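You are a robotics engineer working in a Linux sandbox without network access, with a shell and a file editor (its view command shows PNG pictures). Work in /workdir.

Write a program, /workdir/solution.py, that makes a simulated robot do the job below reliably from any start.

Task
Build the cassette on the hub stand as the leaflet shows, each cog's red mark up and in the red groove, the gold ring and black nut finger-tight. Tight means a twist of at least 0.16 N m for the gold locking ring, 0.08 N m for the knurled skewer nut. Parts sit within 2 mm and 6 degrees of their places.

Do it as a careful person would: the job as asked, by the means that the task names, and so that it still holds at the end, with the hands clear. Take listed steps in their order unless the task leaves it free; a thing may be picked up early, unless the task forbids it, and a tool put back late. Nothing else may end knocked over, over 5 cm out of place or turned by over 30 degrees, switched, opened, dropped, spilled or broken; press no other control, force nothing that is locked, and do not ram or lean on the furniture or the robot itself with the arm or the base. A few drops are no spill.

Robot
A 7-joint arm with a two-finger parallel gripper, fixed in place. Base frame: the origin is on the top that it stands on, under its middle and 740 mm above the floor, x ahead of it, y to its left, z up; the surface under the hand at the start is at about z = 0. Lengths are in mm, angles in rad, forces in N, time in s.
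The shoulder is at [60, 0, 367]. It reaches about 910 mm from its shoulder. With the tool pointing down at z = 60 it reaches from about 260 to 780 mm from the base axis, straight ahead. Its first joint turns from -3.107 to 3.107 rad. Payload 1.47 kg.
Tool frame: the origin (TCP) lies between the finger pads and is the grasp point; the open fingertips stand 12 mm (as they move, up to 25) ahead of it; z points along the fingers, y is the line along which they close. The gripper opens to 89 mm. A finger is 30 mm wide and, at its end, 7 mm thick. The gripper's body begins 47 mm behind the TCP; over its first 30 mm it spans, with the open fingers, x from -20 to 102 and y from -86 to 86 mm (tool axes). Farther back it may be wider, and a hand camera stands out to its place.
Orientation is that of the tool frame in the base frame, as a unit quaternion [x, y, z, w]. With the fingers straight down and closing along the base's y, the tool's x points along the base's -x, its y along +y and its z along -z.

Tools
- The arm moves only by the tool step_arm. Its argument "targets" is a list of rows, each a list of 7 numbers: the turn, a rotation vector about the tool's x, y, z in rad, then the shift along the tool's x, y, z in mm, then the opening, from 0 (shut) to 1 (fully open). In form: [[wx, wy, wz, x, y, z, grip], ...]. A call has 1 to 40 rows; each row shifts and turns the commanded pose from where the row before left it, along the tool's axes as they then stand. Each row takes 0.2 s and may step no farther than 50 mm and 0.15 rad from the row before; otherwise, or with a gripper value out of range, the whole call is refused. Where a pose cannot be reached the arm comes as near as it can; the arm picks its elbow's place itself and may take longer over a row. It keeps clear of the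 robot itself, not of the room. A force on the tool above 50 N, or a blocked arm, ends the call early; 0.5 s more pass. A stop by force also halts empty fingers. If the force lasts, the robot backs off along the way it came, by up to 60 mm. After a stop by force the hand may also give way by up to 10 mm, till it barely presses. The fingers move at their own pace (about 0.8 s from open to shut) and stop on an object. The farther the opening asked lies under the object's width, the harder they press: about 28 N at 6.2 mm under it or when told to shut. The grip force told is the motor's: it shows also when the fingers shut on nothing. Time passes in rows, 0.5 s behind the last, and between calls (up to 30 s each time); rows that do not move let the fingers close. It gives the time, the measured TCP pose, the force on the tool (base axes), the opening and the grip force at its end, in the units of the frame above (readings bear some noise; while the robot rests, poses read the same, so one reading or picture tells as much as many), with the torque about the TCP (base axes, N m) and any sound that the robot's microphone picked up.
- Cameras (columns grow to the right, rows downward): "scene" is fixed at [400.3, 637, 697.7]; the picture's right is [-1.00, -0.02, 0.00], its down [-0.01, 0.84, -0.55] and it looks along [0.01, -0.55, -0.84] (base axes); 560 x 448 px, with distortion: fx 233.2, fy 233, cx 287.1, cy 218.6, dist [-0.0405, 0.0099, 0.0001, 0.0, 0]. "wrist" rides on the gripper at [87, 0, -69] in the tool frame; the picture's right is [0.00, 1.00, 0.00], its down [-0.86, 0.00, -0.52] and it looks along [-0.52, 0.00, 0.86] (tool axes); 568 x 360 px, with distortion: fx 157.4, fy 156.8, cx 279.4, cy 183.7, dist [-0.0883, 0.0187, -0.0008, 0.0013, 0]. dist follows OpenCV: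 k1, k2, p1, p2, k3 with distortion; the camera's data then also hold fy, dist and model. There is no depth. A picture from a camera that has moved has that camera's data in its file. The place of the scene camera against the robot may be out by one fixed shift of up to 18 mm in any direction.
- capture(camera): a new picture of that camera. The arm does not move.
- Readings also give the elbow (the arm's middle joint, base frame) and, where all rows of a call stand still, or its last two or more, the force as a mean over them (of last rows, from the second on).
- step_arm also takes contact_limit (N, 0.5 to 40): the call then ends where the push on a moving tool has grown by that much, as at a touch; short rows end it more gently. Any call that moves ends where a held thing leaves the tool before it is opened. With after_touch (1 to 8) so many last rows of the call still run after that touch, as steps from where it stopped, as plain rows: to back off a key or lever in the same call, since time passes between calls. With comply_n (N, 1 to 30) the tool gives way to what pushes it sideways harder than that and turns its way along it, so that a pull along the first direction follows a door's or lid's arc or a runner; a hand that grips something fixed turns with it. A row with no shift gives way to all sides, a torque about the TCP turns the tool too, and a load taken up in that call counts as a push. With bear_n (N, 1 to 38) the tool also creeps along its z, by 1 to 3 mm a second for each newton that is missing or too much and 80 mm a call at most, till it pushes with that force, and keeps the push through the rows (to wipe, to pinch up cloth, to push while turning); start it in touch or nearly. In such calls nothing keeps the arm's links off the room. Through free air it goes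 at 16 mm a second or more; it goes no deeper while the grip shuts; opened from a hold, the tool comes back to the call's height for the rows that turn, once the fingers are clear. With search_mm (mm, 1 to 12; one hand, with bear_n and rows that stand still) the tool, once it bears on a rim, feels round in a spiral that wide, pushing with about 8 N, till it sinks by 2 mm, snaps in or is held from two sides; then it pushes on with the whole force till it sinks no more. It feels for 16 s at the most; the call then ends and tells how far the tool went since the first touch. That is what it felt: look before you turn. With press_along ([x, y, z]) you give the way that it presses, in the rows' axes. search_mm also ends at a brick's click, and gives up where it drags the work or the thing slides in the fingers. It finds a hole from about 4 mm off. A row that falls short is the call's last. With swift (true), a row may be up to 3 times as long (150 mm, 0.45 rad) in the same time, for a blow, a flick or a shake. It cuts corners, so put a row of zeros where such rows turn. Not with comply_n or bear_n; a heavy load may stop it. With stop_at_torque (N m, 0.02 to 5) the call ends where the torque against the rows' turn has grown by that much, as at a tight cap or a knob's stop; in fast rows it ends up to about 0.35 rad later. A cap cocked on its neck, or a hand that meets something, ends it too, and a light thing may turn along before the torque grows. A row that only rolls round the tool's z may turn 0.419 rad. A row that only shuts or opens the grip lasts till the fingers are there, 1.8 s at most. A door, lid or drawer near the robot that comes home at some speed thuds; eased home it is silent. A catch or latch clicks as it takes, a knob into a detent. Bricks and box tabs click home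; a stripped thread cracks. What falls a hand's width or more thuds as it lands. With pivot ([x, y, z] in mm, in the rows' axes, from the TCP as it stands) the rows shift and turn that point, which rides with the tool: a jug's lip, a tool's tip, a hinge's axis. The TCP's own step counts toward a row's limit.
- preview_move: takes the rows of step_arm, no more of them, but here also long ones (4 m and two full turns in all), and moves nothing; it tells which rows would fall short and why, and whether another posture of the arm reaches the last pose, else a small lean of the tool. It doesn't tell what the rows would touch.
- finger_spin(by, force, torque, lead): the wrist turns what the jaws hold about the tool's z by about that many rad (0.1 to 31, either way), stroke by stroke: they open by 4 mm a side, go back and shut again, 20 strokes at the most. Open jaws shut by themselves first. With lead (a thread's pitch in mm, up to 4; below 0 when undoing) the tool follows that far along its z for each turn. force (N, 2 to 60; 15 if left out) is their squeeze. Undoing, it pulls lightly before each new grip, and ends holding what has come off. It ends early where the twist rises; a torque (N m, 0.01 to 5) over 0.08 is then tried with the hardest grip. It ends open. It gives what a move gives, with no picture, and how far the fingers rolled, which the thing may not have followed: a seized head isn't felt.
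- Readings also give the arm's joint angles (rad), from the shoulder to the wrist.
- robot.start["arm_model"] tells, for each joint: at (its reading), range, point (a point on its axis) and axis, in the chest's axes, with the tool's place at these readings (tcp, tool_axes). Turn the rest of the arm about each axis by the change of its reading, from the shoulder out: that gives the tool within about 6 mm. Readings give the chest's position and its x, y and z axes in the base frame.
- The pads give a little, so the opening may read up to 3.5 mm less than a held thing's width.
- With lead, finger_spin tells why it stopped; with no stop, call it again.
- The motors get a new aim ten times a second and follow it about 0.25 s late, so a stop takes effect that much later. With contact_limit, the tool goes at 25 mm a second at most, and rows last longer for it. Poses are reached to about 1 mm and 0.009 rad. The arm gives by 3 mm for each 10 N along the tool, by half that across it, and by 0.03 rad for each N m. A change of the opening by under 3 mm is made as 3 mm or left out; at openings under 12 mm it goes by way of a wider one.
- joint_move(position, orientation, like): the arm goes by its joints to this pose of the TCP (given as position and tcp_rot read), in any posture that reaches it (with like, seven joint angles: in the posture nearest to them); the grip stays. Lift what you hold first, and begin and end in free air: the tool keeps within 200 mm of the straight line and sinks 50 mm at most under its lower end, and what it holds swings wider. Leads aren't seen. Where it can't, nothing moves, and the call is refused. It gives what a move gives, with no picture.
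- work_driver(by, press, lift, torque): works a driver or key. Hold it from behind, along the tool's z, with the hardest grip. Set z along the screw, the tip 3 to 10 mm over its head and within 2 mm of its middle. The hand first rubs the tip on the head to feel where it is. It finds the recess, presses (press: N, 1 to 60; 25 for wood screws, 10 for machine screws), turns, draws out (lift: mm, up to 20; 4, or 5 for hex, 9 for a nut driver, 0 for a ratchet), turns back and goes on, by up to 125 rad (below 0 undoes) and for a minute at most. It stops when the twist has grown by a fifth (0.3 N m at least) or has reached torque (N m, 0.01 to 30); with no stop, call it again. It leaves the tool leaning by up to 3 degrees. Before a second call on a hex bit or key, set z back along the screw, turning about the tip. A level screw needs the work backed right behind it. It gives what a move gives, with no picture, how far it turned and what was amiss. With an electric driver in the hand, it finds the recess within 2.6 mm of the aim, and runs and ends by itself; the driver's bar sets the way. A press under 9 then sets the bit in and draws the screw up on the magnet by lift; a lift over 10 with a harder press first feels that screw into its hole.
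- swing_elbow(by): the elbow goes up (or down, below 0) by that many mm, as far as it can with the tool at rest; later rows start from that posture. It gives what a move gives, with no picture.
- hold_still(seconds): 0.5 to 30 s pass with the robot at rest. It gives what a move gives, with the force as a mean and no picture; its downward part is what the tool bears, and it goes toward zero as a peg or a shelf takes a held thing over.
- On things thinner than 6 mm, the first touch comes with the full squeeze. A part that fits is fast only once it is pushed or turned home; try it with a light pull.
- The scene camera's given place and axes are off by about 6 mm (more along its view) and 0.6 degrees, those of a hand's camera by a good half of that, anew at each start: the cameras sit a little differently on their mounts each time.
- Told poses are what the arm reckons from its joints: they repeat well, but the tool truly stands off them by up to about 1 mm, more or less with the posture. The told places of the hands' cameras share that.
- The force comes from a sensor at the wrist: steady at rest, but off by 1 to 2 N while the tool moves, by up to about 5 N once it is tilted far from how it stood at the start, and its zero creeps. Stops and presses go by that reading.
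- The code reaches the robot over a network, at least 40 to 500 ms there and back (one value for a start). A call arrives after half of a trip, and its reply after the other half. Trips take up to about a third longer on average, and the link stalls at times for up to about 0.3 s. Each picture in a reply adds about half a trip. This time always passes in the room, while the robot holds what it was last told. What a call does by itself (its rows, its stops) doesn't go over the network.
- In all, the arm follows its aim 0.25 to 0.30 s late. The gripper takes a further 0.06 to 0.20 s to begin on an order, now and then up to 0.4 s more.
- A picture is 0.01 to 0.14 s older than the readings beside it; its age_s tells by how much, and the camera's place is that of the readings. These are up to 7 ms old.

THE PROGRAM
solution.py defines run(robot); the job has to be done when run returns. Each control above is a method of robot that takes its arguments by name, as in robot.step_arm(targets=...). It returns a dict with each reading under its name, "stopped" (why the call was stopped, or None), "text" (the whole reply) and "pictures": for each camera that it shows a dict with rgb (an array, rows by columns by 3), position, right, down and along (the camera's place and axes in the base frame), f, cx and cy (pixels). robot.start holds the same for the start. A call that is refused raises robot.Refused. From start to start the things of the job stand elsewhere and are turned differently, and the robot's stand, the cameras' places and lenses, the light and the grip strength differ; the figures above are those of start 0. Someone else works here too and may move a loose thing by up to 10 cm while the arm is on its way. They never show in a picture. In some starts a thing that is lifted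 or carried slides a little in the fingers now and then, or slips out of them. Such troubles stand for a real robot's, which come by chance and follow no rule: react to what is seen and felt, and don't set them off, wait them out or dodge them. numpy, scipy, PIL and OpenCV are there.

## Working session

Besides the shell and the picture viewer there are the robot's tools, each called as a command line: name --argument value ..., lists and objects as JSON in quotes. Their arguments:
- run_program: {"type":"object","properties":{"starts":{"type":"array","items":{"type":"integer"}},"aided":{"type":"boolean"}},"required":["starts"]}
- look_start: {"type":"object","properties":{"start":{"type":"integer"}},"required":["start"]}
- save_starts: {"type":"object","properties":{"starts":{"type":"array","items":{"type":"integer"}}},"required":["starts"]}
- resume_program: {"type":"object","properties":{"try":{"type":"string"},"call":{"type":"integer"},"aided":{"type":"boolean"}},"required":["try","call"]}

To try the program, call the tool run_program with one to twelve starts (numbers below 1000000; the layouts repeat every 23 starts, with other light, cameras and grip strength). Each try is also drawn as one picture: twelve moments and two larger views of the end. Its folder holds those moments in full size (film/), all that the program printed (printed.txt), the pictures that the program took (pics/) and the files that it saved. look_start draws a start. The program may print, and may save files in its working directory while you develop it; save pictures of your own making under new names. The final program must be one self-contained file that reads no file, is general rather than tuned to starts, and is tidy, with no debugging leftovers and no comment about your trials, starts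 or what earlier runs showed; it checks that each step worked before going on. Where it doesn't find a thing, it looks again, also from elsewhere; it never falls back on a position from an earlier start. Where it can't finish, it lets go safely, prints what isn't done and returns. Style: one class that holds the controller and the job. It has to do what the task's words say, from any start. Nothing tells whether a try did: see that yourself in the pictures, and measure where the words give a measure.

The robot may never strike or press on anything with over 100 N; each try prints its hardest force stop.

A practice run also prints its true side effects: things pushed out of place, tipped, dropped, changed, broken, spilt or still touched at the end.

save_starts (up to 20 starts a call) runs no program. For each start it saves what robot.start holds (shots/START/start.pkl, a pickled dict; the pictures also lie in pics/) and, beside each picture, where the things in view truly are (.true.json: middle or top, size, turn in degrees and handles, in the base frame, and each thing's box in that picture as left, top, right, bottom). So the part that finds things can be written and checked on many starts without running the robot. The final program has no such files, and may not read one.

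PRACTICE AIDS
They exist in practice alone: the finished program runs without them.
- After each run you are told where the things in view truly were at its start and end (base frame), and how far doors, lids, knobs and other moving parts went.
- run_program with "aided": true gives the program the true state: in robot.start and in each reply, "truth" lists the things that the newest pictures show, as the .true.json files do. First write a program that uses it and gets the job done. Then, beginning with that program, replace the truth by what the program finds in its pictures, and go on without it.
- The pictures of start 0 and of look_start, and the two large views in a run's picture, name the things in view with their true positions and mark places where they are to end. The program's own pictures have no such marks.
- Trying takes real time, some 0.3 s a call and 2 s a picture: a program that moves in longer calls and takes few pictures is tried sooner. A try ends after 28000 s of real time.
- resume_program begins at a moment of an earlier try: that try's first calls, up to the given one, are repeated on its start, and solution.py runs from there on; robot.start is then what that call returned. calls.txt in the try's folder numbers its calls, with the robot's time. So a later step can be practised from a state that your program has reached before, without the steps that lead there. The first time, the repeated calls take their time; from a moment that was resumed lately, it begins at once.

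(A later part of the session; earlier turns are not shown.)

```bash
cd /workdir; sed -n 400,760p dev/main.py
```

```text
        return middle

    @staticmethod
    def spot_spoke_holes(view, reach):
        """Pairs (place, pixel) for the bright spoke holes in the hub's flange."""
        holes = at_height(HUB, 118) + spokes(16) * 26.3
        seen = in_sight(view, holes)
        for z in (122, 135, 148, RIM):
            crossing = holes + (view.at - holes) * (z - 118) / (view.at[2] - 118)
            seen &= norm((crossing - HUB)[:, :2]) > 22
        holes = holes[seen]
        if len(holes) < 4:
            return []
        spots = detail(channel(view, 1), 0.7)
        tries = holes + grid(reach, 0.4)
        tries = tries[np.minimum(sample(spots, view, tries), 0.15).mean(1).argmax()] + grid(1.5, 0.15)
        value = sample(spots, view, tries)
        weight = np.maximum(value - 0.6 * value.max(0), 1e-9)[..., None]
        found = project(view, (weight * tries).sum(0) / weight.sum(0))
        return [pair for pair, peak in zip(zip(holes, found), value.max(0)) if peak > 0.02]

    def adjust(self, pictures):
        """Fit the camera's mount and the board's pose to the pegs and spoke holes seen."""
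        fit = self.fit
        for peg_reach, hole_reach in ((18, 0), (4, 6), (1.5, 1.5)):
            marks = []
            for picture in pictures:
                view = make_view(picture, fit)
                pairs = [(peg, project(view, self.spot_disc(view, channel(view, 0), peg, 15.7, peg_reach)))
                         for peg in PEGS + Z / 2 if in_sight(view, peg + spokes(12) * (17 + peg_reach)).all()
                         and view.at[2] - peg[2] > 0.7 * norm(view.at - peg)]
                if hole_reach and view.at[2] > CLEAR:
                    pairs += self.spot_spoke_holes(view, hole_reach)
                if pairs:
                    marks.append((picture, *map(np.array, zip(*pairs))))

            def misses(trial):
                return np.concatenate([trial[:3] / 40, trial[3:6] * 12] + [
                    (project(make_view(picture, trial), places) - pixels).ravel()
                    for picture, places, pixels in marks])

            fit = least_squares(misses, fit, loss="soft_l1", f_scale=0.3, x_scale="jac").x
        left = abs(misses(fit))
        return fit, len(left) > 60 and np.median(left) < 0.3

    def survey(self):
        """Find the board, then measure it and the hand camera closely."""
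        start = self.robot.start["pictures"]
        found = max(self.spot_board(start[name], name == "wrist") for name in ("scene", "wrist"))
        for bearing in (0, 35, -35, 70, -70):
            if found[0] < 6:
                self.set_frame(np.zeros(9))
                self.jump(rot(Z, bearing) @ vec(520, 0, 380), down(bearing))
                found = max(self.spot_board(self.picture(name), name == "wrist") for name in ("scene", "wrist"))
            if found[0] < 6:
                continue
            self.set_frame(np.r_[np.zeros(6), found[1:]])
            self.jump(vec(0, 60, 320), down(-90))
            self.glide((vec(0, 110, 240), down(-90), 45))
            pictures = [self.picture()]
            found = self.spot_board(pictures[0], True)
            if found[0] < 6:
                continue
            self.set_frame(np.r_[np.zeros(6), found[1:]])
            for *way, yaw in (((0, 190, 228), -10), ((0, 190, 228), 70),
                              ((0, 60, 215), (0, 20, 110), 70), ((0, 40, 110), 0)):
                self.glide(*((vec(*place), down(yaw), 45) for place in way))
                pictures.append(self.picture())
            fit, sound = self.adjust(pictures)
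            if sound:
                self.set_frame(fit)
                return
            self.glide((at_height(self.p, 320), self.axes, 45))
            found = (0,)
        raise RuntimeError("the kit was not found")

    @staticmethod
    def board_move(first, view):
        """Shift and turn (x, y, yaw) of the board between two views."""
        places = vec(0, 120, BOARD_TOP) + grid(306, 3)[:, 0]
        near = box_distance([*FIXTURES[7:], (0, 300, 330, 170, 0, 0)], places).min(0) < 12
        stand = (box_distance(FIXTURES[1], places)[0] < 12) & (places[:, 1] < 175)
        places = places[in_sight(first, places) & (ground(places, 8) > 0) & (stand | ~near)]
        move = None
        for sigma in (5, 2.5, 1):
            was, image = sample(detail(channel(first, 0), sigma), first, places), detail(channel(view, 0), sigma)
            if move is None:
                shifts = grid(110, 10)
                move = shifts[(sample(image, view, places[::9] + shifts) @ was[::9]).argmax(), 0]
            move = least_squares(lambda m: sample(image, view, places @ rot(Z, -m[2]) + at_height(m, 0)) - was,
                                 move, loss="cauchy", f_scale=0.02, x_scale="jac", xtol=1e-3).x
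        return move

    def track(self):
        """Look over the board and follow it if it has been moved."""
        for _ in range(3):
            self.jump(LOOKOUT, down(-90))
            self.grip(FULL_OPENING)
            view = self.look()
            self.first_view = self.first_view or view
            x, y, yaw = self.board_move(self.first_view, view)
            moved = np.hypot(x, y) + 4 * abs(yaw)
            if moved > 1:
                self.set_frame(self.fit + [0, 0, 0, 0, 0, 0, *self.board @ (x, y, yaw)])
            if moved < 8:
                self.jump(LOOKOUT, down(0))
                return
        raise RuntimeError("the board is not where it was")

    # ---------------------------------------------------------------- handling

    def hold(self, middle, axes):
        """Note how the part lies in the fingers, which have centred it between them."""
        self.held_at = (middle - self.p) @ self.axes * [1, 0, 1]
        self.held_axes = self.aim[1].T @ axes

    def over_hub(self, x, y, z, axes=FLAT):
        """Tool pose that puts the held part at this pose against the hub's axis."""
        tool = axes @ self.held_axes.T
        return HUB + [x, y, z] - tool @ self.held_at, tool

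    def part(self):
        """Where the held part is, against the hub's axis."""
        return self.p + self.axes @ self.held_at - HUB

    def holding(self):
        return self.gap - self.opening > (3.5 if self.opening else 0.7)

    def crowding(self, part, place, axes):
        """By how many mm the open hand at this pose comes too near what stands on the bench."""
        half = part.width / 2 + 5
        hand = np.array([(x, side * y, z) for side in (1, -1) for xs, ys, z in (
            ((-15, 0, 15), (half, half + 8), fingertip(2 * half)), ((-15, 15), (half + 14,), 8),
            ((-20, 20), (half + 38,), -30), ((-20, 40, 102), (0, 30, 55), -47), ((-46,), (0, 22), -68))
            for x in xs for y in ys]) @ axes.T + place
        hand[:, 2] = np.maximum(hand[:, 2], ground(part.middle))
        boxes = np.array(FIXTURES + [(*cog.middle[:2], cog.width / 2, 2, 0, cog.middle[2] + cog.width / 2)
                                     for cog in self.left if cog.racked])
        boxes = boxes[norm(boxes[:, :2] - part.middle[:2]) > 4]
        margin = np.where(norm(hand - part.middle) > 65, 8, 3)
        return ((margin - box_distance(boxes, hand)) * (boxes[:, 5:] > hand[:, 2])).max(1, initial=0).sum()

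    def edge_grasp(self, part):
        """Tool pose that takes a lying part by its edges, clear of other things, and its turn on the part."""
        grasps = []
        corners = np.array([(x, y * part.width, fingertip(part.width)) for x in (-15, 15) for y in (-0.6, 0.6)])
        for spin, lean, shift in product(wrap(90 + np.linspace(0, 360, part.teeth or 36, endpoint=False)),
                                         range(-18, 28, 3), (0, 5, -5, 10, -10)):
            axes = part.axes @ down(spin) @ rot(Y, lean)
            place = part.middle - axes @ [shift, 0, part.depth]
            tips = place + corners @ axes.T
            sunk = max(0, *(ground(tips) - tips[:, 2]))
            place = place + sunk * Z
            yaw, last_yaw = heading(axes[:, 0]), abs(spin) if part.teeth else 0
            cost = (abs(lean - part.lean) / 5 + (shift / 5) ** 2 + (abs(yaw) + last_yaw / 2) / 70
                    + 30 * abs(axes[2, 1]) + 20 * (last_yaw > 145 or abs(yaw) > 172)
                    + 8 * max(0, sunk + part.depth - corners[0, 2]))
            grasps.append((cost + self.crowding(part, place, axes), yaw, place, axes, spin))
        for _, yaw, place, axes, spin in sorted(grasps, key=lambda grasp: grasp[0]):
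            joints = self.posture(place + 25 * Z, axes)
            if joints[3] > 0.7 and abs(joints[6]) < WRIST_END and (abs(yaw) < 90 or joints[6] * yaw < 0):
                return place, axes, spin
        raise RuntimeError("it lies out of reach")

    @staticmethod
    def inward(place, z):
        """A place above this one that is within easy reach."""
        return vec(min(place[0], 170), place[1], z)

    def reach_over(self, place, axes):
        """Come to rest at a pose above a part, by a way that clears the hub and the racks."""
        start, start_axes = self.aim
        height = CLEAR if max(start[1], place[1]) > 85 or abs(axes[1, 0]) > 0.5 else 110
        self.arrive((at_height(start, max(height, start[2])), start_axes, 45),
                    (self.inward(place, height), axes, 45), (place, axes, 45))

    def take(self, part, place, axes, thickness, spare):
        """Lower the open fingers round a part, to within spare of this place, and shut them."""
        touched = self.feel(place, axes, 4, 4)
        if touched and norm(self.p - place) > spare:
            raise RuntimeError("the fingers met something beside it")
        if touched:
            self.glide((self.p + (fingertip(thickness) - fingertip(self.gap)) * Z, axes, 4))
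        while part.lost and self.opening > max(thickness + 3, 20):
            self.grip(self.opening - 3.2)
        self.grip(max(thickness - 7, 0))
        if not self.holding() or abs(self.gap - thickness) > 2.5:
            self.grip(min(self.gap + 12, FULL_OPENING))
            raise RuntimeError("the fingers did not get it")
        self.way_back = [(*self.aim, 40)]

    def carry(self, *legs):
        self.way_back += legs[:2]
        self.glide(*legs)
        self.way_back += legs[2:]

    def fetch_lying(self, part):
        """Take a lying part by its edges and bring it over the skewer."""
        place, axes, spin = self.edge_grasp(part)
        self.opening = min(part.width + 11, FULL_OPENING)
        self.reach_over(place + 22 * Z, axes)
        self.take(part, place, axes, part.width, 6)
        self.hold(part.middle, part.axes @ rot(Z, 0 if part.teeth else spin))
        place, yaw = self.aim[0], heading(axes[:, 0])
        lifted = place + 30 * Z if place[1] < 85 and abs(yaw) < 30 else self.inward(place, CLEAR)
        over, last_axes = self.over_hub(0, 0, 218 + part.foot)
        self.carry((place + 9 * Z, axes, 2.3), (place + 30 * Z, axes, 11), (lifted, axes, 45),
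                   (at_height((lifted + 3 * over) / 4, over[2]), rot(Z, -yaw) @ axes, 45), (over, last_axes, 30))

    def fetch_racked(self, part):
        """Pinch an upright cog by its faces, turn it mark up and bring it over the skewer."""
        distance = norm(at_height(self.origin + self.board @ part.middle, 0))
        axes = part.axes @ part.home_axes.T @ rot(Y, -np.interp(distance, (300, 345), (5, 15))) @ down(0)
        place = part.middle - axes[:, 2] * (50 if part.teeth > 18 else 49)
        up = np.cross(axes[:, 1], np.cross(Z, axes[:, 1]))
        up /= norm(up)
        self.opening = 8 + 12 * up[2] ** 3
        self.reach_over(place + (part.width / 2 - 15) * up, axes)
        if up[2] < 0.96:
            # It leans on its neighbour: lift it off by its top edge to make room for a finger.
            foot, swing = part.middle - up * part.width / 2, rot(np.cross(up, Z), 15)
            self.feel(place + (part.width / 2 - 36) * up, axes, 2, 2)
            self.glide((foot + swing @ (self.p - foot), swing @ axes, 4))
            part.middle, place = (foot + swing @ (point - foot) for point in (part.middle, place))
            part.axes, axes, up = swing @ part.axes, swing @ axes, swing @ up
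        self.take(part, place, axes, 2, part.width / 2 - 31)
        self.hold(part.middle, part.axes)
        place, side = self.aim[0], np.sign(place[0])
        self.carry((place + 30 * up, axes, 15), (at_height(place + 30 * up, 250), axes, 40), *(
            (*self.over_hub(*middle, rot(Y, -10) @ rot(X, pitch) @ down(yaw) @ self.held_axes), 45)
            for middle, pitch, yaw in (((side * 115, -90, 235), 15, -50), ((side * 25, -65, 255), 50, -115))),
            (*self.over_hub(0, 0, 222), 45))
        self.jump(*self.over_hub(0, 0, 212))

    def rise(self, z):
        """Lift the held part to this height, gently, since it may bind on the hub."""
        self.aim = (self.p, self.aim[1])
        for _ in range(4):
            if not self.feel(self.p + max(z - self.part()[2], 1) * Z, self.aim[1], 3, 6):
                return
        raise RuntimeError("it is stuck on the hub")

    def put_back(self, part):
        """Return the held part to where it was taken from."""
        if norm(self.part()[:2]) < 30:
            self.rise(SKEWER_TOP + 8 + part.foot)
        (start, axes, _), (lifted, _, _), *legs = self.way_back
        place, up = part.middle - axes @ (self.held_at * [1, 0, 1]), (lifted - start) / norm(lifted - start)
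        self.way_back = []
        self.arrive(*((at, turned, 30) for at, turned, _ in legs[::-1]), (place + 30 * up, axes, 30))
        if self.feel(place, axes, 3, 3) and part.racked and norm(self.p - place) > 9:
            self.search(4)
        self.grip(min(self.gap + 10, FULL_OPENING))
        self.glide((place + (25 + part.racked * part.width / 3) * up, axes, 20))

    def withdraw(self):
        """Bring the empty hand away from the work, fingers down."""
        place, axes = self.aim
        if axes[2, 2] < -0.5:
            self.glide((place + 30 * Z, axes, 20), (self.inward(place, max(place[2] + 30, CLEAR)), axes, 40))
            return
        swung = rot(Z, -8) @ axes
        self.glide((place - 48 * axes[:, 2] - 20 * X, swung, 15), (vec(-50, 60, 220), swung, 45))
        self.jump(LOOKOUT, down(-90))

    # ---------------------------------------------------------------- mounting

    def feel_centre(self, z, play):
        """Touch the skewer with three sides of the part's hole; give how far off the hole was."""
        self.glide((*self.over_hub(0, 0, z), 16))
        touches = []
        for way in spokes(3, 90):
            legs = [(*self.over_hub(*way[:2] * reach, z), step) for reach, step in ((play - 6.5, 5), (play + 9, 1.8))]
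            if not self.follow(legs, contact_limit=2.5) or not self.holding():
                raise RuntimeError("its hole is not round the skewer")
            touches.append(self.part()[:2])
        touches = np.array(touches)
        offset = at_height(np.linalg.solve(np.c_[2 * touches, np.ones(3)], norm(touches) ** 2), 0)
        if abs(norm(touches[0] - offset[:2]) - play) > 2.5:
            raise RuntimeError("its hole is not round the skewer")
        self.held_at = self.held_at - offset @ self.axes
        return offset

    def feel_depth(self, part):
        """Set an edge-held part off-centre on the rim to learn how deep it sits in the fingers."""
        x, y, _ = -2.4 * self.axes[:, 1]
        rest = RIM + part.foot
        self.glide((*self.over_hub(x, y, self.part()[2]), 10), (*self.over_hub(x, y, rest + 7), 5))
        if not self.feel(*self.over_hub(x, y, rest - 7), 1.5, 2.5):
            raise RuntimeError("it did not meet the hub")
        if self.p[2] - fingertip(self.gap) < part.under + 2.8:
            raise RuntimeError("it sits too deep in the fingers")
        self.held_at = self.held_at + (rest - self.part()[2]) * self.axes[2]

    def search(self, reach):
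        """Let the robot feel round for the hole while it bears on the rim."""
        self.send([self.row()] * 2, bear_n=4, search_mm=reach, press_along=(-self.axes[2]).tolist())
        self.aim = (self.p, self.axes)

    def mount_spacer(self, part):
        """Set the spacer off-centre on the rim, so that it tips, and draw it against the hub."""
        for _ in range(2):
            self.feel_centre(181, 15.2)
            self.feel_depth(part)
            self.glide((*self.over_hub(0, 2.4, RIM + 5), 5), (*self.over_hub(-2.3, 2.4, RIM + 5), 5),
                       (*self.over_hub(-2.3, 2.4, RIM - 0.3), 2.7))
            z = self.part()[2] - 2
            self.glide((*self.over_hub(-2.3, -2.6, z), 1))
            y = self.part()[1] + 0.4
            self.glide((*self.over_hub(-2.3, y, z), 5), (*self.over_hub(3, y, z), 1.2))
            x, y, _ = self.part()
            if abs(x) < 1.3 and abs(y) < 1.3 and self.holding():
                level = rot(Y, 6)
                self.glide((*self.over_hub(x + 1.2, y, z - 2, level), 0.6),
                           (*self.over_hub(x - 0.3, y, z - 2.5, level), 1))
                self.feel(*self.over_hub(x - 0.3, y, SEAT - 2, level), 3, 2.5)
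                if self.part()[2] < RIM - 0.5:
                    return
            self.rise(RIM + 9)
        raise RuntimeError("it does not go on")

    def sink(self, rest):
        """Lower the cog where it is; give how far it went under its resting height on the rim."""
        self.feel(self.p - 45 * Z, self.aim[1], 1.5 if self.part()[2] > rest - 2.8 else 4, 3)
        return rest - self.part()[2]

    def hub_twist(self):
        return self.twist + np.cross(self.p - HUB, self.force)[2] / 1000

    def engage(self, part, axes):
        """Press, search and twist a cog into the splines; tell whether they have taken it."""
        rest, deep = RIM + part.foot, 6 if part.racked else 2.8
        self.glide((*self.over_hub(0, 0, max(self.part()[2], rest + 4), axes), 10),
                   (*self.over_hub(0, 0, rest + 4, axes), 8))
        slack = self.hub_twist()
        if not self.feel(*self.over_hub(0, 0, rest - 5, axes), 1.2, 3) or self.part()[2] < rest - 2.8:
            return self.sink(rest) > 2.8
        self.search(3)
        if norm(self.part()[:2]) > 3.5:
            return False
        if self.sink(rest) > deep:
            return True
        x, y, z = self.part()
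        for twist in (1.5, 3, 4.5, 6, 3, 0, -1.5, -3, -4.5, -6):
            self.glide((*self.over_hub(x, y, z - 1.7, axes @ rot(Z, twist)), 1))
            load = self.hub_twist() - slack
            if abs(load) > 0.18:
                self.glide((*self.over_hub(x, y, z - 1.7, axes @ rot(Z, twist + 1.5 * np.sign(load))), 1))
                return self.sink(rest) > (deep if part.teeth > 18 else 2.8)
            if self.part()[2] < z - 1.2 and self.sink(rest) > deep:
                return True
        return False

    def mount_cog(self, part):
        """Centre the cog by touch and find the splines."""
        height = 183 if part.racked else 180 + part.foot
        for attempt, turn in enumerate((0, 0, 5, -5)):
            offset = self.feel_centre(height, 14.5)
            if norm(offset) > 2.9:
                x, y, _ = offset + self.feel_centre(height, 14.5)
                if part.racked and attempt == 0:
```

```bash
cd /workdir; sed -n 760,1100p dev/main.py; cat dev/wrap.py
```

```text
                if part.racked and attempt == 0:
                    # A cog that has slid aside in the pinch has turned about the pads.
                    self.held_axes = self.held_axes @ rot(Z, np.degrees((x + 0.09 * y) / (15 + part.width / 3.3)))
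            if not part.racked:
                self.feel_depth(part)
            if self.engage(part, rot(X, -4 if part.racked and part.teeth == 16 else 0) @ rot(Z, turn)):
                return
            self.rise(RIM + part.foot + 8)
        raise RuntimeError("it does not go on")

    def mount_ring(self, part):
        self.feel_centre(186, 9)
        self.glide((*self.over_hub(0, 0, 186), 10), (*self.over_hub(0, 0, 181), 5))
        if not self.feel(*self.over_hub(0, 0, 163), 1.5, 3):
            raise RuntimeError("it did not meet the hub")

    def mount_nut(self, part):
        rest = SKEWER_TOP + part.foot
        self.arrive((*self.over_hub(0, 0, rest + 8), 12))
        self.feel(*self.over_hub(0, 0, rest - 18), 1.5, 2.5)
        if abs(self.part()[2] - (rest - 8)) > 1.5:
            self.search(7)
        place, axes = self.p, self.aim[1]
        for way in (X, -X):
            if not self.feel(place + 6 * way + Z, axes, 1.5, 2.5):
                raise RuntimeError("it is not on the skewer")
        self.glide((place, axes, 2))

    def mount(self, part):
        """Bring a part onto the hub; take it anew when it slips out or sits badly in the fingers."""
        for _ in range(5):
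            try:
                if self.holding() and self.way_back:
                    self.put_back(part)
                self.withdraw()
                self.track()
                if part.lost:
                    self.find(part)
                (self.fetch_racked if part.racked else self.fetch_lying)(part)
                getattr(self, "mount_" + part.kind)(part)
                if self.holding():
                    return
            except RuntimeError as trouble:
                print(f"Trouble with {part.name}: {trouble}")
            self.aim = (self.p, self.axes)
            self.grip(self.opening)
            part.lost = True
        raise RuntimeError(f"{part.name} could not be fitted")

    def let_go(self, part):
        self.way_back = []
        if part.racked:
            self.opening = 8
            place, axes = self.aim
            self.glide(*[(place + 4 * Z, axes, 4)] * 3)
        else:
            self.grip(min(self.gap + 8, FULL_OPENING))

    def press_home(self, top):
        """Press the top cog down with the fingertips; give the tool's height at the touch."""
        self.glide((self.aim[0] + 14 * Z, self.aim[1], 14))
        self.opening = 40
        touch = top + fingertip(self.opening)
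        self.arrive((at_height(HUB, touch + 9), down(0), 30))
        if not self.feel(at_height(HUB, touch - 6), down(0), 1, 3) or abs(self.p[2] - touch) > 2:
            raise RuntimeError("the stack has not the right height")
        return self.p[2]

    def roll(self, turn, pitch=0.0):
        """Rows that roll the tool by this many rad and advance it along a thread."""
        count = max(1, int(np.ceil(abs(turn) / 0.41)))
        feed = pitch * turn / (2 * np.pi)
        place, axes = self.aim
        self.aim = (place + feed * axes[:, 2], axes @ rot(Z, np.degrees(turn)))
        return [self.row(Z * turn / count, Z * feed / count)] * count

    def stroke(self, part, torque):
        """Grip the part and turn it as far as the wrist goes; tell whether it took more than this torque."""
        slack = self.twist
        self.grip(part.width - 7)
        loose, firm = 9, 0
        while self.holding() and self.joints[6] < WRIST_END - 0.3:
            if loose > 5:
                self.send(self.roll(WRIST_END - self.joints[6], THREAD_PITCH), stop_at_torque=torque)
                loose, firm = 0, 0
            elif self.send(self.roll(0.12, THREAD_PITCH) + [self.row()]):
                break
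            share = (self.twist - slack) / torque
            loose, firm = loose + (share < 0.7), firm + (share > 1.1)
            if share > 1.55 or firm > 2:
                return True
        return False

    def screw(self, part, torque, height, lowest):
        """Run the part between the open fingers down its thread until it is tight in two grips."""
        self.arrive((at_height(HUB, height), down(0), 5))
        back, was_tight = -np.pi / 2, False
        for _ in range(18):
            self.opening = part.width + 10
            self.send([self.row()] + self.roll(back))
            place = at_height(HUB, max(height, lowest))
            for _ in range(3):
                if norm(self.p - place) > 1.2 or abs(self.p[2] - place[2]) > 0.7:
                    self.glide((self.aim[0] + 0.7 * (place - self.p), down(heading(self.axes[:, 0])), 5))
            start = self.joints[6]
            tight = self.stroke(part, torque)
            if tight and was_tight:
                return
            if not self.holding():
                height, lowest = height - 0.5, lowest - 0.5
            height -= THREAD_PITCH * (self.joints[6] - start) / (2 * np.pi)
            back, was_tight = max(-WRIST_END - self.joints[6], -2 if tight else -6), tight
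        raise RuntimeError(f"{part.name} does not get tight")

    def finish(self, part):
        """Let a mounted part go, seat or tighten it, and bring the hand clear."""
        self.let_go(part)
        if part.teeth == 14:
            self.press_home(part.under + STACK_PITCH)
        elif part.teeth == 12:
            self.floor = self.press_home(part.under + STACK_PITCH)
        elif part.kind == "ring":
            self.screw(part, RING_TORQUE, self.floor + 3, self.floor + 1.1)
            self.let_go(part)
        elif part.kind == "nut":
            self.screw(part, NUT_TORQUE, 209, 204)
            self.let_go(part)

    # ------------------------------------------------------------ loose parts

    @staticmethod
    def spot_nut(views):
        """Places of small dark things that stand on wood, the likeliest first."""
        places = bench_places(2, 10)
        total, count = 0, 0.3
        for view in views:
            red, blue = (blur(channel(view, k), 0.8) for k in (0, 2))
            around, warmth = (np.sort([sample(image, view, places + ray * 22) for ray in spokes(12)], 0)
                              for image in (red, red - blue))
            within = np.max([sample(red, view, places + ray * 5) for ray in spokes(6)], 0)
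            seen = in_sight(view, places)
            wood = warmth[3] > np.median(warmth[6][seen & (ground(places) > 0)]) - 0.12
            for z, radius in ((20, 45), (50, 40), (85, 40), (SEAT + 4, 76), (170, 30)):
                crossing = places + (view.at - places) * (z - 20) / (view.at[2] - 20)
                seen &= norm((crossing - HUB)[..., :2]) > radius
            total, count = total + (around[2] - within) * seen * wood, count + seen
        return best_places(places, total / count * (box_distance(FIXTURES[2:], places).min(0) > 4), 0.15, 21)

    @staticmethod
    def measure_nut(view, middle):
        """Middle of the nut's outline near this place, and whether that is a black blob on wood."""
        wood = blur(3.5 * channel(view, 0) - 2.5 * channel(view, 2), 0.8)
        sight = (view.at - middle) / norm(view.at - middle)
        rays = Rotation.align_vectors([sight], [Z])[0].apply(spokes(48))
        tries = at_height(middle, BOARD_TOP + 10) + grid(24, 1)
        contrast = (np.sort(sample(wood, view, tries + rays * 15))[:, 12]
                    - np.sort(sample(wood, view, tries + rays * 7))[:, 40])
        middle, reach = tries[contrast.argmax(), 0], np.arange(5, 19, 0.1)
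        for _ in range(3):
            profile = sample(wood, view, middle + rays[:, None] * reach[:, None])
            radius = reach[gaussian_filter1d(profile, 6, axis=1, order=1, mode="nearest").argmax(1)]
            fit = least_squares(lambda shift: spokes(48)[:24, :2] @ shift - (radius[:24] - radius[24:]) / 2,
                                [0, 0], loss="soft_l1", f_scale=0.2)
            middle = middle + fit.x @ rays[[0, 12]]
        for z in (STAND_TOP, BOARD_TOP, 0):
            middle = view.at + (middle - view.at) * (z + 10 - view.at[2]) / (middle - view.at)[2]
            if ground(middle, 1) >= z:
                break
        free = box_distance(FIXTURES[7:], middle).min() > 4
        return middle, free and contrast.max() > 0.35 and 9 < np.median(radius) < 13

    @staticmethod
    def outline(part, views, poses):
        """How well the hole, rim and teeth of a part show at poses (x, y, z, tilt about x, about y).

        Gives the scores, the axes of the poses and, as complex numbers, the phases of the teeth.
        """
        axes = Rotation.from_euler("XY", poses[:, 3:], degrees=True).as_matrix()
        middles, radius, hole = poses[:, None, :3], part.width / 2, 12.2 if part.kind == "ring" else 17.3
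        rays = spokes(4 * part.teeth or 24) @ axes.transpose(0, 2, 1)
        few = rays[:, ::rays.shape[1] // 24]
        score, phase = 0, np.zeros(len(poses))
        for view in views:
            image = tint(view)
            through, inner, outer, beyond = (sample(image, view, middles + few * r) for r in (
                hole - 1.7, hole + 1.6, radius - (6.5 if part.teeth else 1.5), radius + 1.7))
            seen = in_sight(view, middles + few * radius)
            steps = np.tanh(np.abs([through - inner, outer - beyond, outer - np.roll(outer, 1, 1)]) / 0.3)
            score = score + ((steps[0] + steps[1] - steps[2]) * seen).mean(1)
            if part.teeth:
                flanks = (middles + rays * (radius - 3)).reshape(len(poses), part.teeth, 4, 3)
                shades = (sample(image, view, flanks) * in_sight(view, flanks[:, :, :1])).mean(1)
                ripple = shades[:, :2] - shades[:, 2:]
                score = score + 2 * np.tanh(norm(ripple) / 0.3)
                phase = phase + (ripple * ((outer - beyond) * seen).mean(1, keepdims=True).conj()).real @ [1, 1j]
        return score / len(views), axes, phase

    def spot_round(self, part, views):
        """Places where a spacer, a cog or the ring may lie, the likeliest first."""
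        places = bench_places(3, part.foot + 4)
        score = self.outline(part, views, np.pad(places.reshape(-1, 3), ((0, 0), (0, 2))))[0]
        for other in self.left:
            if other is not part and not other.racked:
                score *= norm(places - other.middle).ravel() > 18
        return best_places(places, score.reshape(places.shape[:2]), 0.5, 15)

    def fit_pose(self, part, views, guess, spread):
        """Score, middle and axes of the best pose near a guess; on a cog the x axis runs through a tooth."""
        random = np.random.default_rng(0)
        poses = guess + random.uniform(-1, 1, (15000, 5)) * spread
        scale = vec(1, 1, 1, 115 / part.width, 115 / part.width)
        for size in np.geomspace(4, 0.15, 14):
            slope = np.sqrt(1 - np.prod(np.cos(np.radians(poses[:, 3:])), 1) ** 2)
            poses[:, 2] = np.maximum(poses[:, 2], ground(poses, -10) - 1)
            raised = poses + np.outer(slope * part.width / 2, [0, 0, 1, 0, 0])
            score, axes, phase = self.outline(part, views, raised)
            order = np.argsort(-score)[:int(10 + 40 * size)]
            poses = np.r_[poses[order], poses[random.choice(order, 1200)] + random.normal(0, size * scale, (1200, 5))]
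        best = order[0]
        return score[best], raised[best, :3], axes[best] @ rot(Z, np.angle(phase[best], True) / max(part.teeth, 1))

    @staticmethod
    def orient_cog(part, views, middle, axes):
        """Axes of a cog by its red mark; where that is hidden, those nearest to how it stood."""
        choices = np.array([axes @ rot(X, flip) @ rot(Z, (tooth + 0.5) * 360 / part.teeth)
                            for flip in (0, 180) for tooth in range(part.teeth)])
        marks, shown = middle - 20.5 * choices[:, :, 1], 0
        for view in views:
            red = sample(blur(channel(view, 0) - channel(view, 1), 0.8), view, marks)
            facing = choices[:, :, 2] @ (view.at - middle) > 0.3 * norm(view.at - middle)
            shown = shown + np.maximum(red - np.median(red) - 0.07, 0) * facing * in_sight(view, marks)
        axes = choices[(shown + 0.01 * (choices * part.home_axes).sum((1, 2))).argmax()]
        if not shown.any() and abs(axes[2, 2]) > 0.8:
            raise RuntimeError("it lies on its face")
        return axes

    def locate(self, part, near):
        """Look at a ring-shaped part from three sides and note its pose; tell whether it is there."""
        views, in_rack = [], part.teeth > 14 and abs(near[0] - part.home[0]) < 30
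        for yaw in (-80, 0, 80):
            y, z = (20, 125) if near[1] < 140 else (min(near[1], 250) + min(yaw, 0), 215)
            self.glide((vec(np.clip(near[0], -200, 170), y, z), down(yaw), 45))
            self.grip(FULL_OPENING)
            views.append(self.look())
        self.glide((at_height(self.p, CLEAR), down(0), 45))
        if in_rack:
            score, middle, axes = self.fit_pose(part, views, vec(near[0], near[1] + 20, 20, 75, 0), (25, 65, 10, 85, 8))
        else:
            score, middle, axes = self.fit_pose(part, views, vec(*near, 0, 0), (12, 12, 12, 25, 25))
        slope = norm(axes[:2, 2])
        if score < (1.35 if part.teeth and slope < 0.6 else 0.95) or any(
                other is not part and norm(other.middle - middle) < 3 for other in self.left):
            return False
        part.axes = self.orient_cog(part, views, middle, axes) if part.teeth else axes
        part.racked = part.teeth > 14 and slope > 0.6
        on_peg = not part.racked and norm(middle - part.home) < 4
        if slope < 0.11 or on_peg:
            part.axes, slope = Rotation.align_vectors([Z], [part.axes[:, 2]])[0].as_matrix() @ part.axes, 0
        resting = ground(middle) + part.foot + slope * part.width / 2
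        if part.racked:
            part.middle = middle
        elif part.width > 80:
            raise RuntimeError("it lies flat and is too wide for the fingers")
        elif on_peg:
            part.middle = part.home
        else:
            part.middle, part.lean = at_height(middle, resting if middle[2] < resting + 4 else middle[2]), 0
        return True

    def locate_nut(self, part, near):
        """Look at the nut closely and note its place; tell whether it is there."""
        part.middle = near
        place, axes, _ = self.edge_grasp(part)
        self.jump(self.inward(place, 270), axes)
        self.arrive((place + 45 * Z, axes, 45))
        part.middle, sound = self.measure_nut(self.look(), near)
        self.withdraw()
        return sound

    def find(self, part):
        """Look for a part whose place is not known."""
        self.jump(LOOKOUT, down(-90))
        if part.teeth > 14 and self.locate(part, part.home):
            return
        views = []
        for x in (130, -130):
            self.glide((vec(x, 90, 260), down(-90), 45))
            views.append(self.look())
        if part.kind == "nut":
            found = any(self.locate_nut(part, near) for near in self.spot_nut(views)[:4])
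        else:
            found = any(self.locate(part, near) for near in self.spot_round(part, views)[:3])
        if not found:
            raise RuntimeError("it is not in sight")

    # -------------------------------------------------------------------- job

    def stand_down(self):
        """Set down what the fingers hold, or else just let it go, and bring the hand clear."""
        self.aim = (self.p, self.axes)
        with suppress(RuntimeError, self.robot.Refused):
            if self.holding() and self.way_back:
                self.put_back(self.left[0])
        with suppress(RuntimeError, self.robot.Refused):
            if self.holding():
                self.grip(min(self.gap + 8, FULL_OPENING))
            self.withdraw()

    def build(self):
        try:
            self.survey()
            while self.left:
                self.mount(self.left[0])
                self.finish(self.left[0])
                self.left.pop(0)
        except (RuntimeError, self.robot.Refused) as trouble:
            print(f"Stopped: {trouble}. Not done:", ", ".join(part.name for part in self.left))
        self.stand_down()


def run(robot):
    CassetteBuilder(robot).build()


import pickle, sys, traceback, copy
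np.set_printoptions(suppress=True,linewidth=200)
LOG=open('log.txt','w'); STATES=open('states.pkl','wb'); _print=print
def log(*a): _print(*a,file=LOG,flush=True)
def print(*a): log('PRINT',*a)
def fm(v,n=1): return '('+' '.join(f'{x:.{n}f}' for x in v)+')'
SKIP=('time','position','tcp_rot','force','wrist_torque','finger_gap','grasp_force','joint angles','elbow','chest position','chest axes','mean force',"joints allow a turn about the tool's z of")
HOMES=[p.home for p in kit()]+[vec(-95,70,25)]
class Dev(CassetteBuilder):
    n=0; truth=None; tag=''
    def restore(s,run,n):
        f=open(f'/workdir/runs/{run}/states.pkl','rb')
        while True:
            try: d=pickle.load(f)
            except EOFError: break
            if d['n']>n: break
            s.__dict__.update(d)
        CassetteBuilder.read(s,s.reply); return s
    def read(s,o):
        new=o is not getattr(s,'reply',None); super().read(o)
        if not new: return
        s.n+=1
        pickle.dump({k:v for k,v in s.__dict__.items() if k not in('robot','reply','truth')},STATES); STATES.flush()
        st=[f.name for f in traceback.extract_stack()[:-1] if f.name not in('send','follow','glide','arrive')]
        near=norm(s.part()[:2])<26 and s.holding() and 'screw' not in st
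        log(s.n,f"{o['time']:.0f}s",'/'.join(st[-2:]) if st[-1] in('feel','grip','jump','search') else st[-1],('H' if near else 'P')+fm(s.part() if near else s.p),'e'+fm(s.p-s.aim[0]) if norm(s.p-s.aim[0])<9 and not o['stopped'] else '','F'+fm(s.force),f'T{s.twist:.2f} q7 {s.joints[6]:.1f}' if 'screw' in st else '','g',o['finger_gap'],'STOP' if o['stopped'] else '',*[l.replace('the commanded pose is now the measured one','=M')[:150] for l in o['text'].split('\n') if l.split(':')[0] not in SKIP and 'as much as was asked' not in l])
    def picture(s,camera='wrist'):
        o=s.robot.capture(camera=camera); s.n+=1; s.truth=o.get('truth'); r=o['pictures'][camera]
        pickle.dump(dict(raw=r,camera=camera,fit=s.fit,p=s.p,R=s.axes,truth=s.truth,gap=s.gap,tag=s.tag,by=traceback.extract_stack()[-3].name),open(f'p{s.n:03d}.pkl','wb')); return r
    def things(s,name):
        return [(t,(np.array(t['centre'])-s.origin)@s.board) for t in s.truth or [] if name in t['name']]
    def tru(s,zmin=110,cam='wrist',name=''):
        if 'truth' not in s.robot.start: return
        s.picture(cam)
        for t,c in s.things(name):
            if c[2]>zmin: log('   TRUE',t['name'].replace(' tooth cog',''),fm(c-HUB),'yaw',round(wrap(t['yaw']-s.fit[8]),1),'tilt',t['tilt'],t['foot_top_z'],'mine',fm(s.part()),*['hub'+fm((c-HUB)[:2]) for t,c in s.things('hub stand')])
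    def survey(s):
        super().survey(); log('fit',fm(s.fit,3))
    def feel_centre(s,z,play):
        s.tru(s.part()[2]-9); o=super().feel_centre(z,play); log('OFFSET',fm(o[:2])); return o
    def feel_depth(s,part):
        h=s.held_at; super().feel_depth(part); log('DEPTH',round((s.held_at-h)[2],1))
    def mount(s,part):
        log('==',part.name); s.tag=part.name; super().mount(part)
    def finish(s,part):
        super().finish(part)
        if part.kind in('ring','nut'): s.tru(160)
    def find(s,part):
        super().find(part); log('FOUND',fm(part.middle),'n',fm(part.axes[:,2],2),'mark',fm(-part.axes[:,1],2),[t['name'][:9]+fm(c)+f" yaw {wrap(t['yaw']-s.fit[8]):.0f} tilt {t['tilt']}" for t,c in s.things('') if norm(c-part.middle)<15])
def run(robot): Dev(robot).build()
def _bm(s,a,b):
    m=CassetteBuilder.board_move(a,b); log('MOVE',fm(m,2)); return m
Dev.board_move=_bm
def _fp(s,*a):
    r=CassetteBuilder.fit_pose(s,*a); log('FIT',round(r[0],2),fm(r[1]),fm(r[2][:,2],2)); return r
Dev.fit_pose=_fp
```

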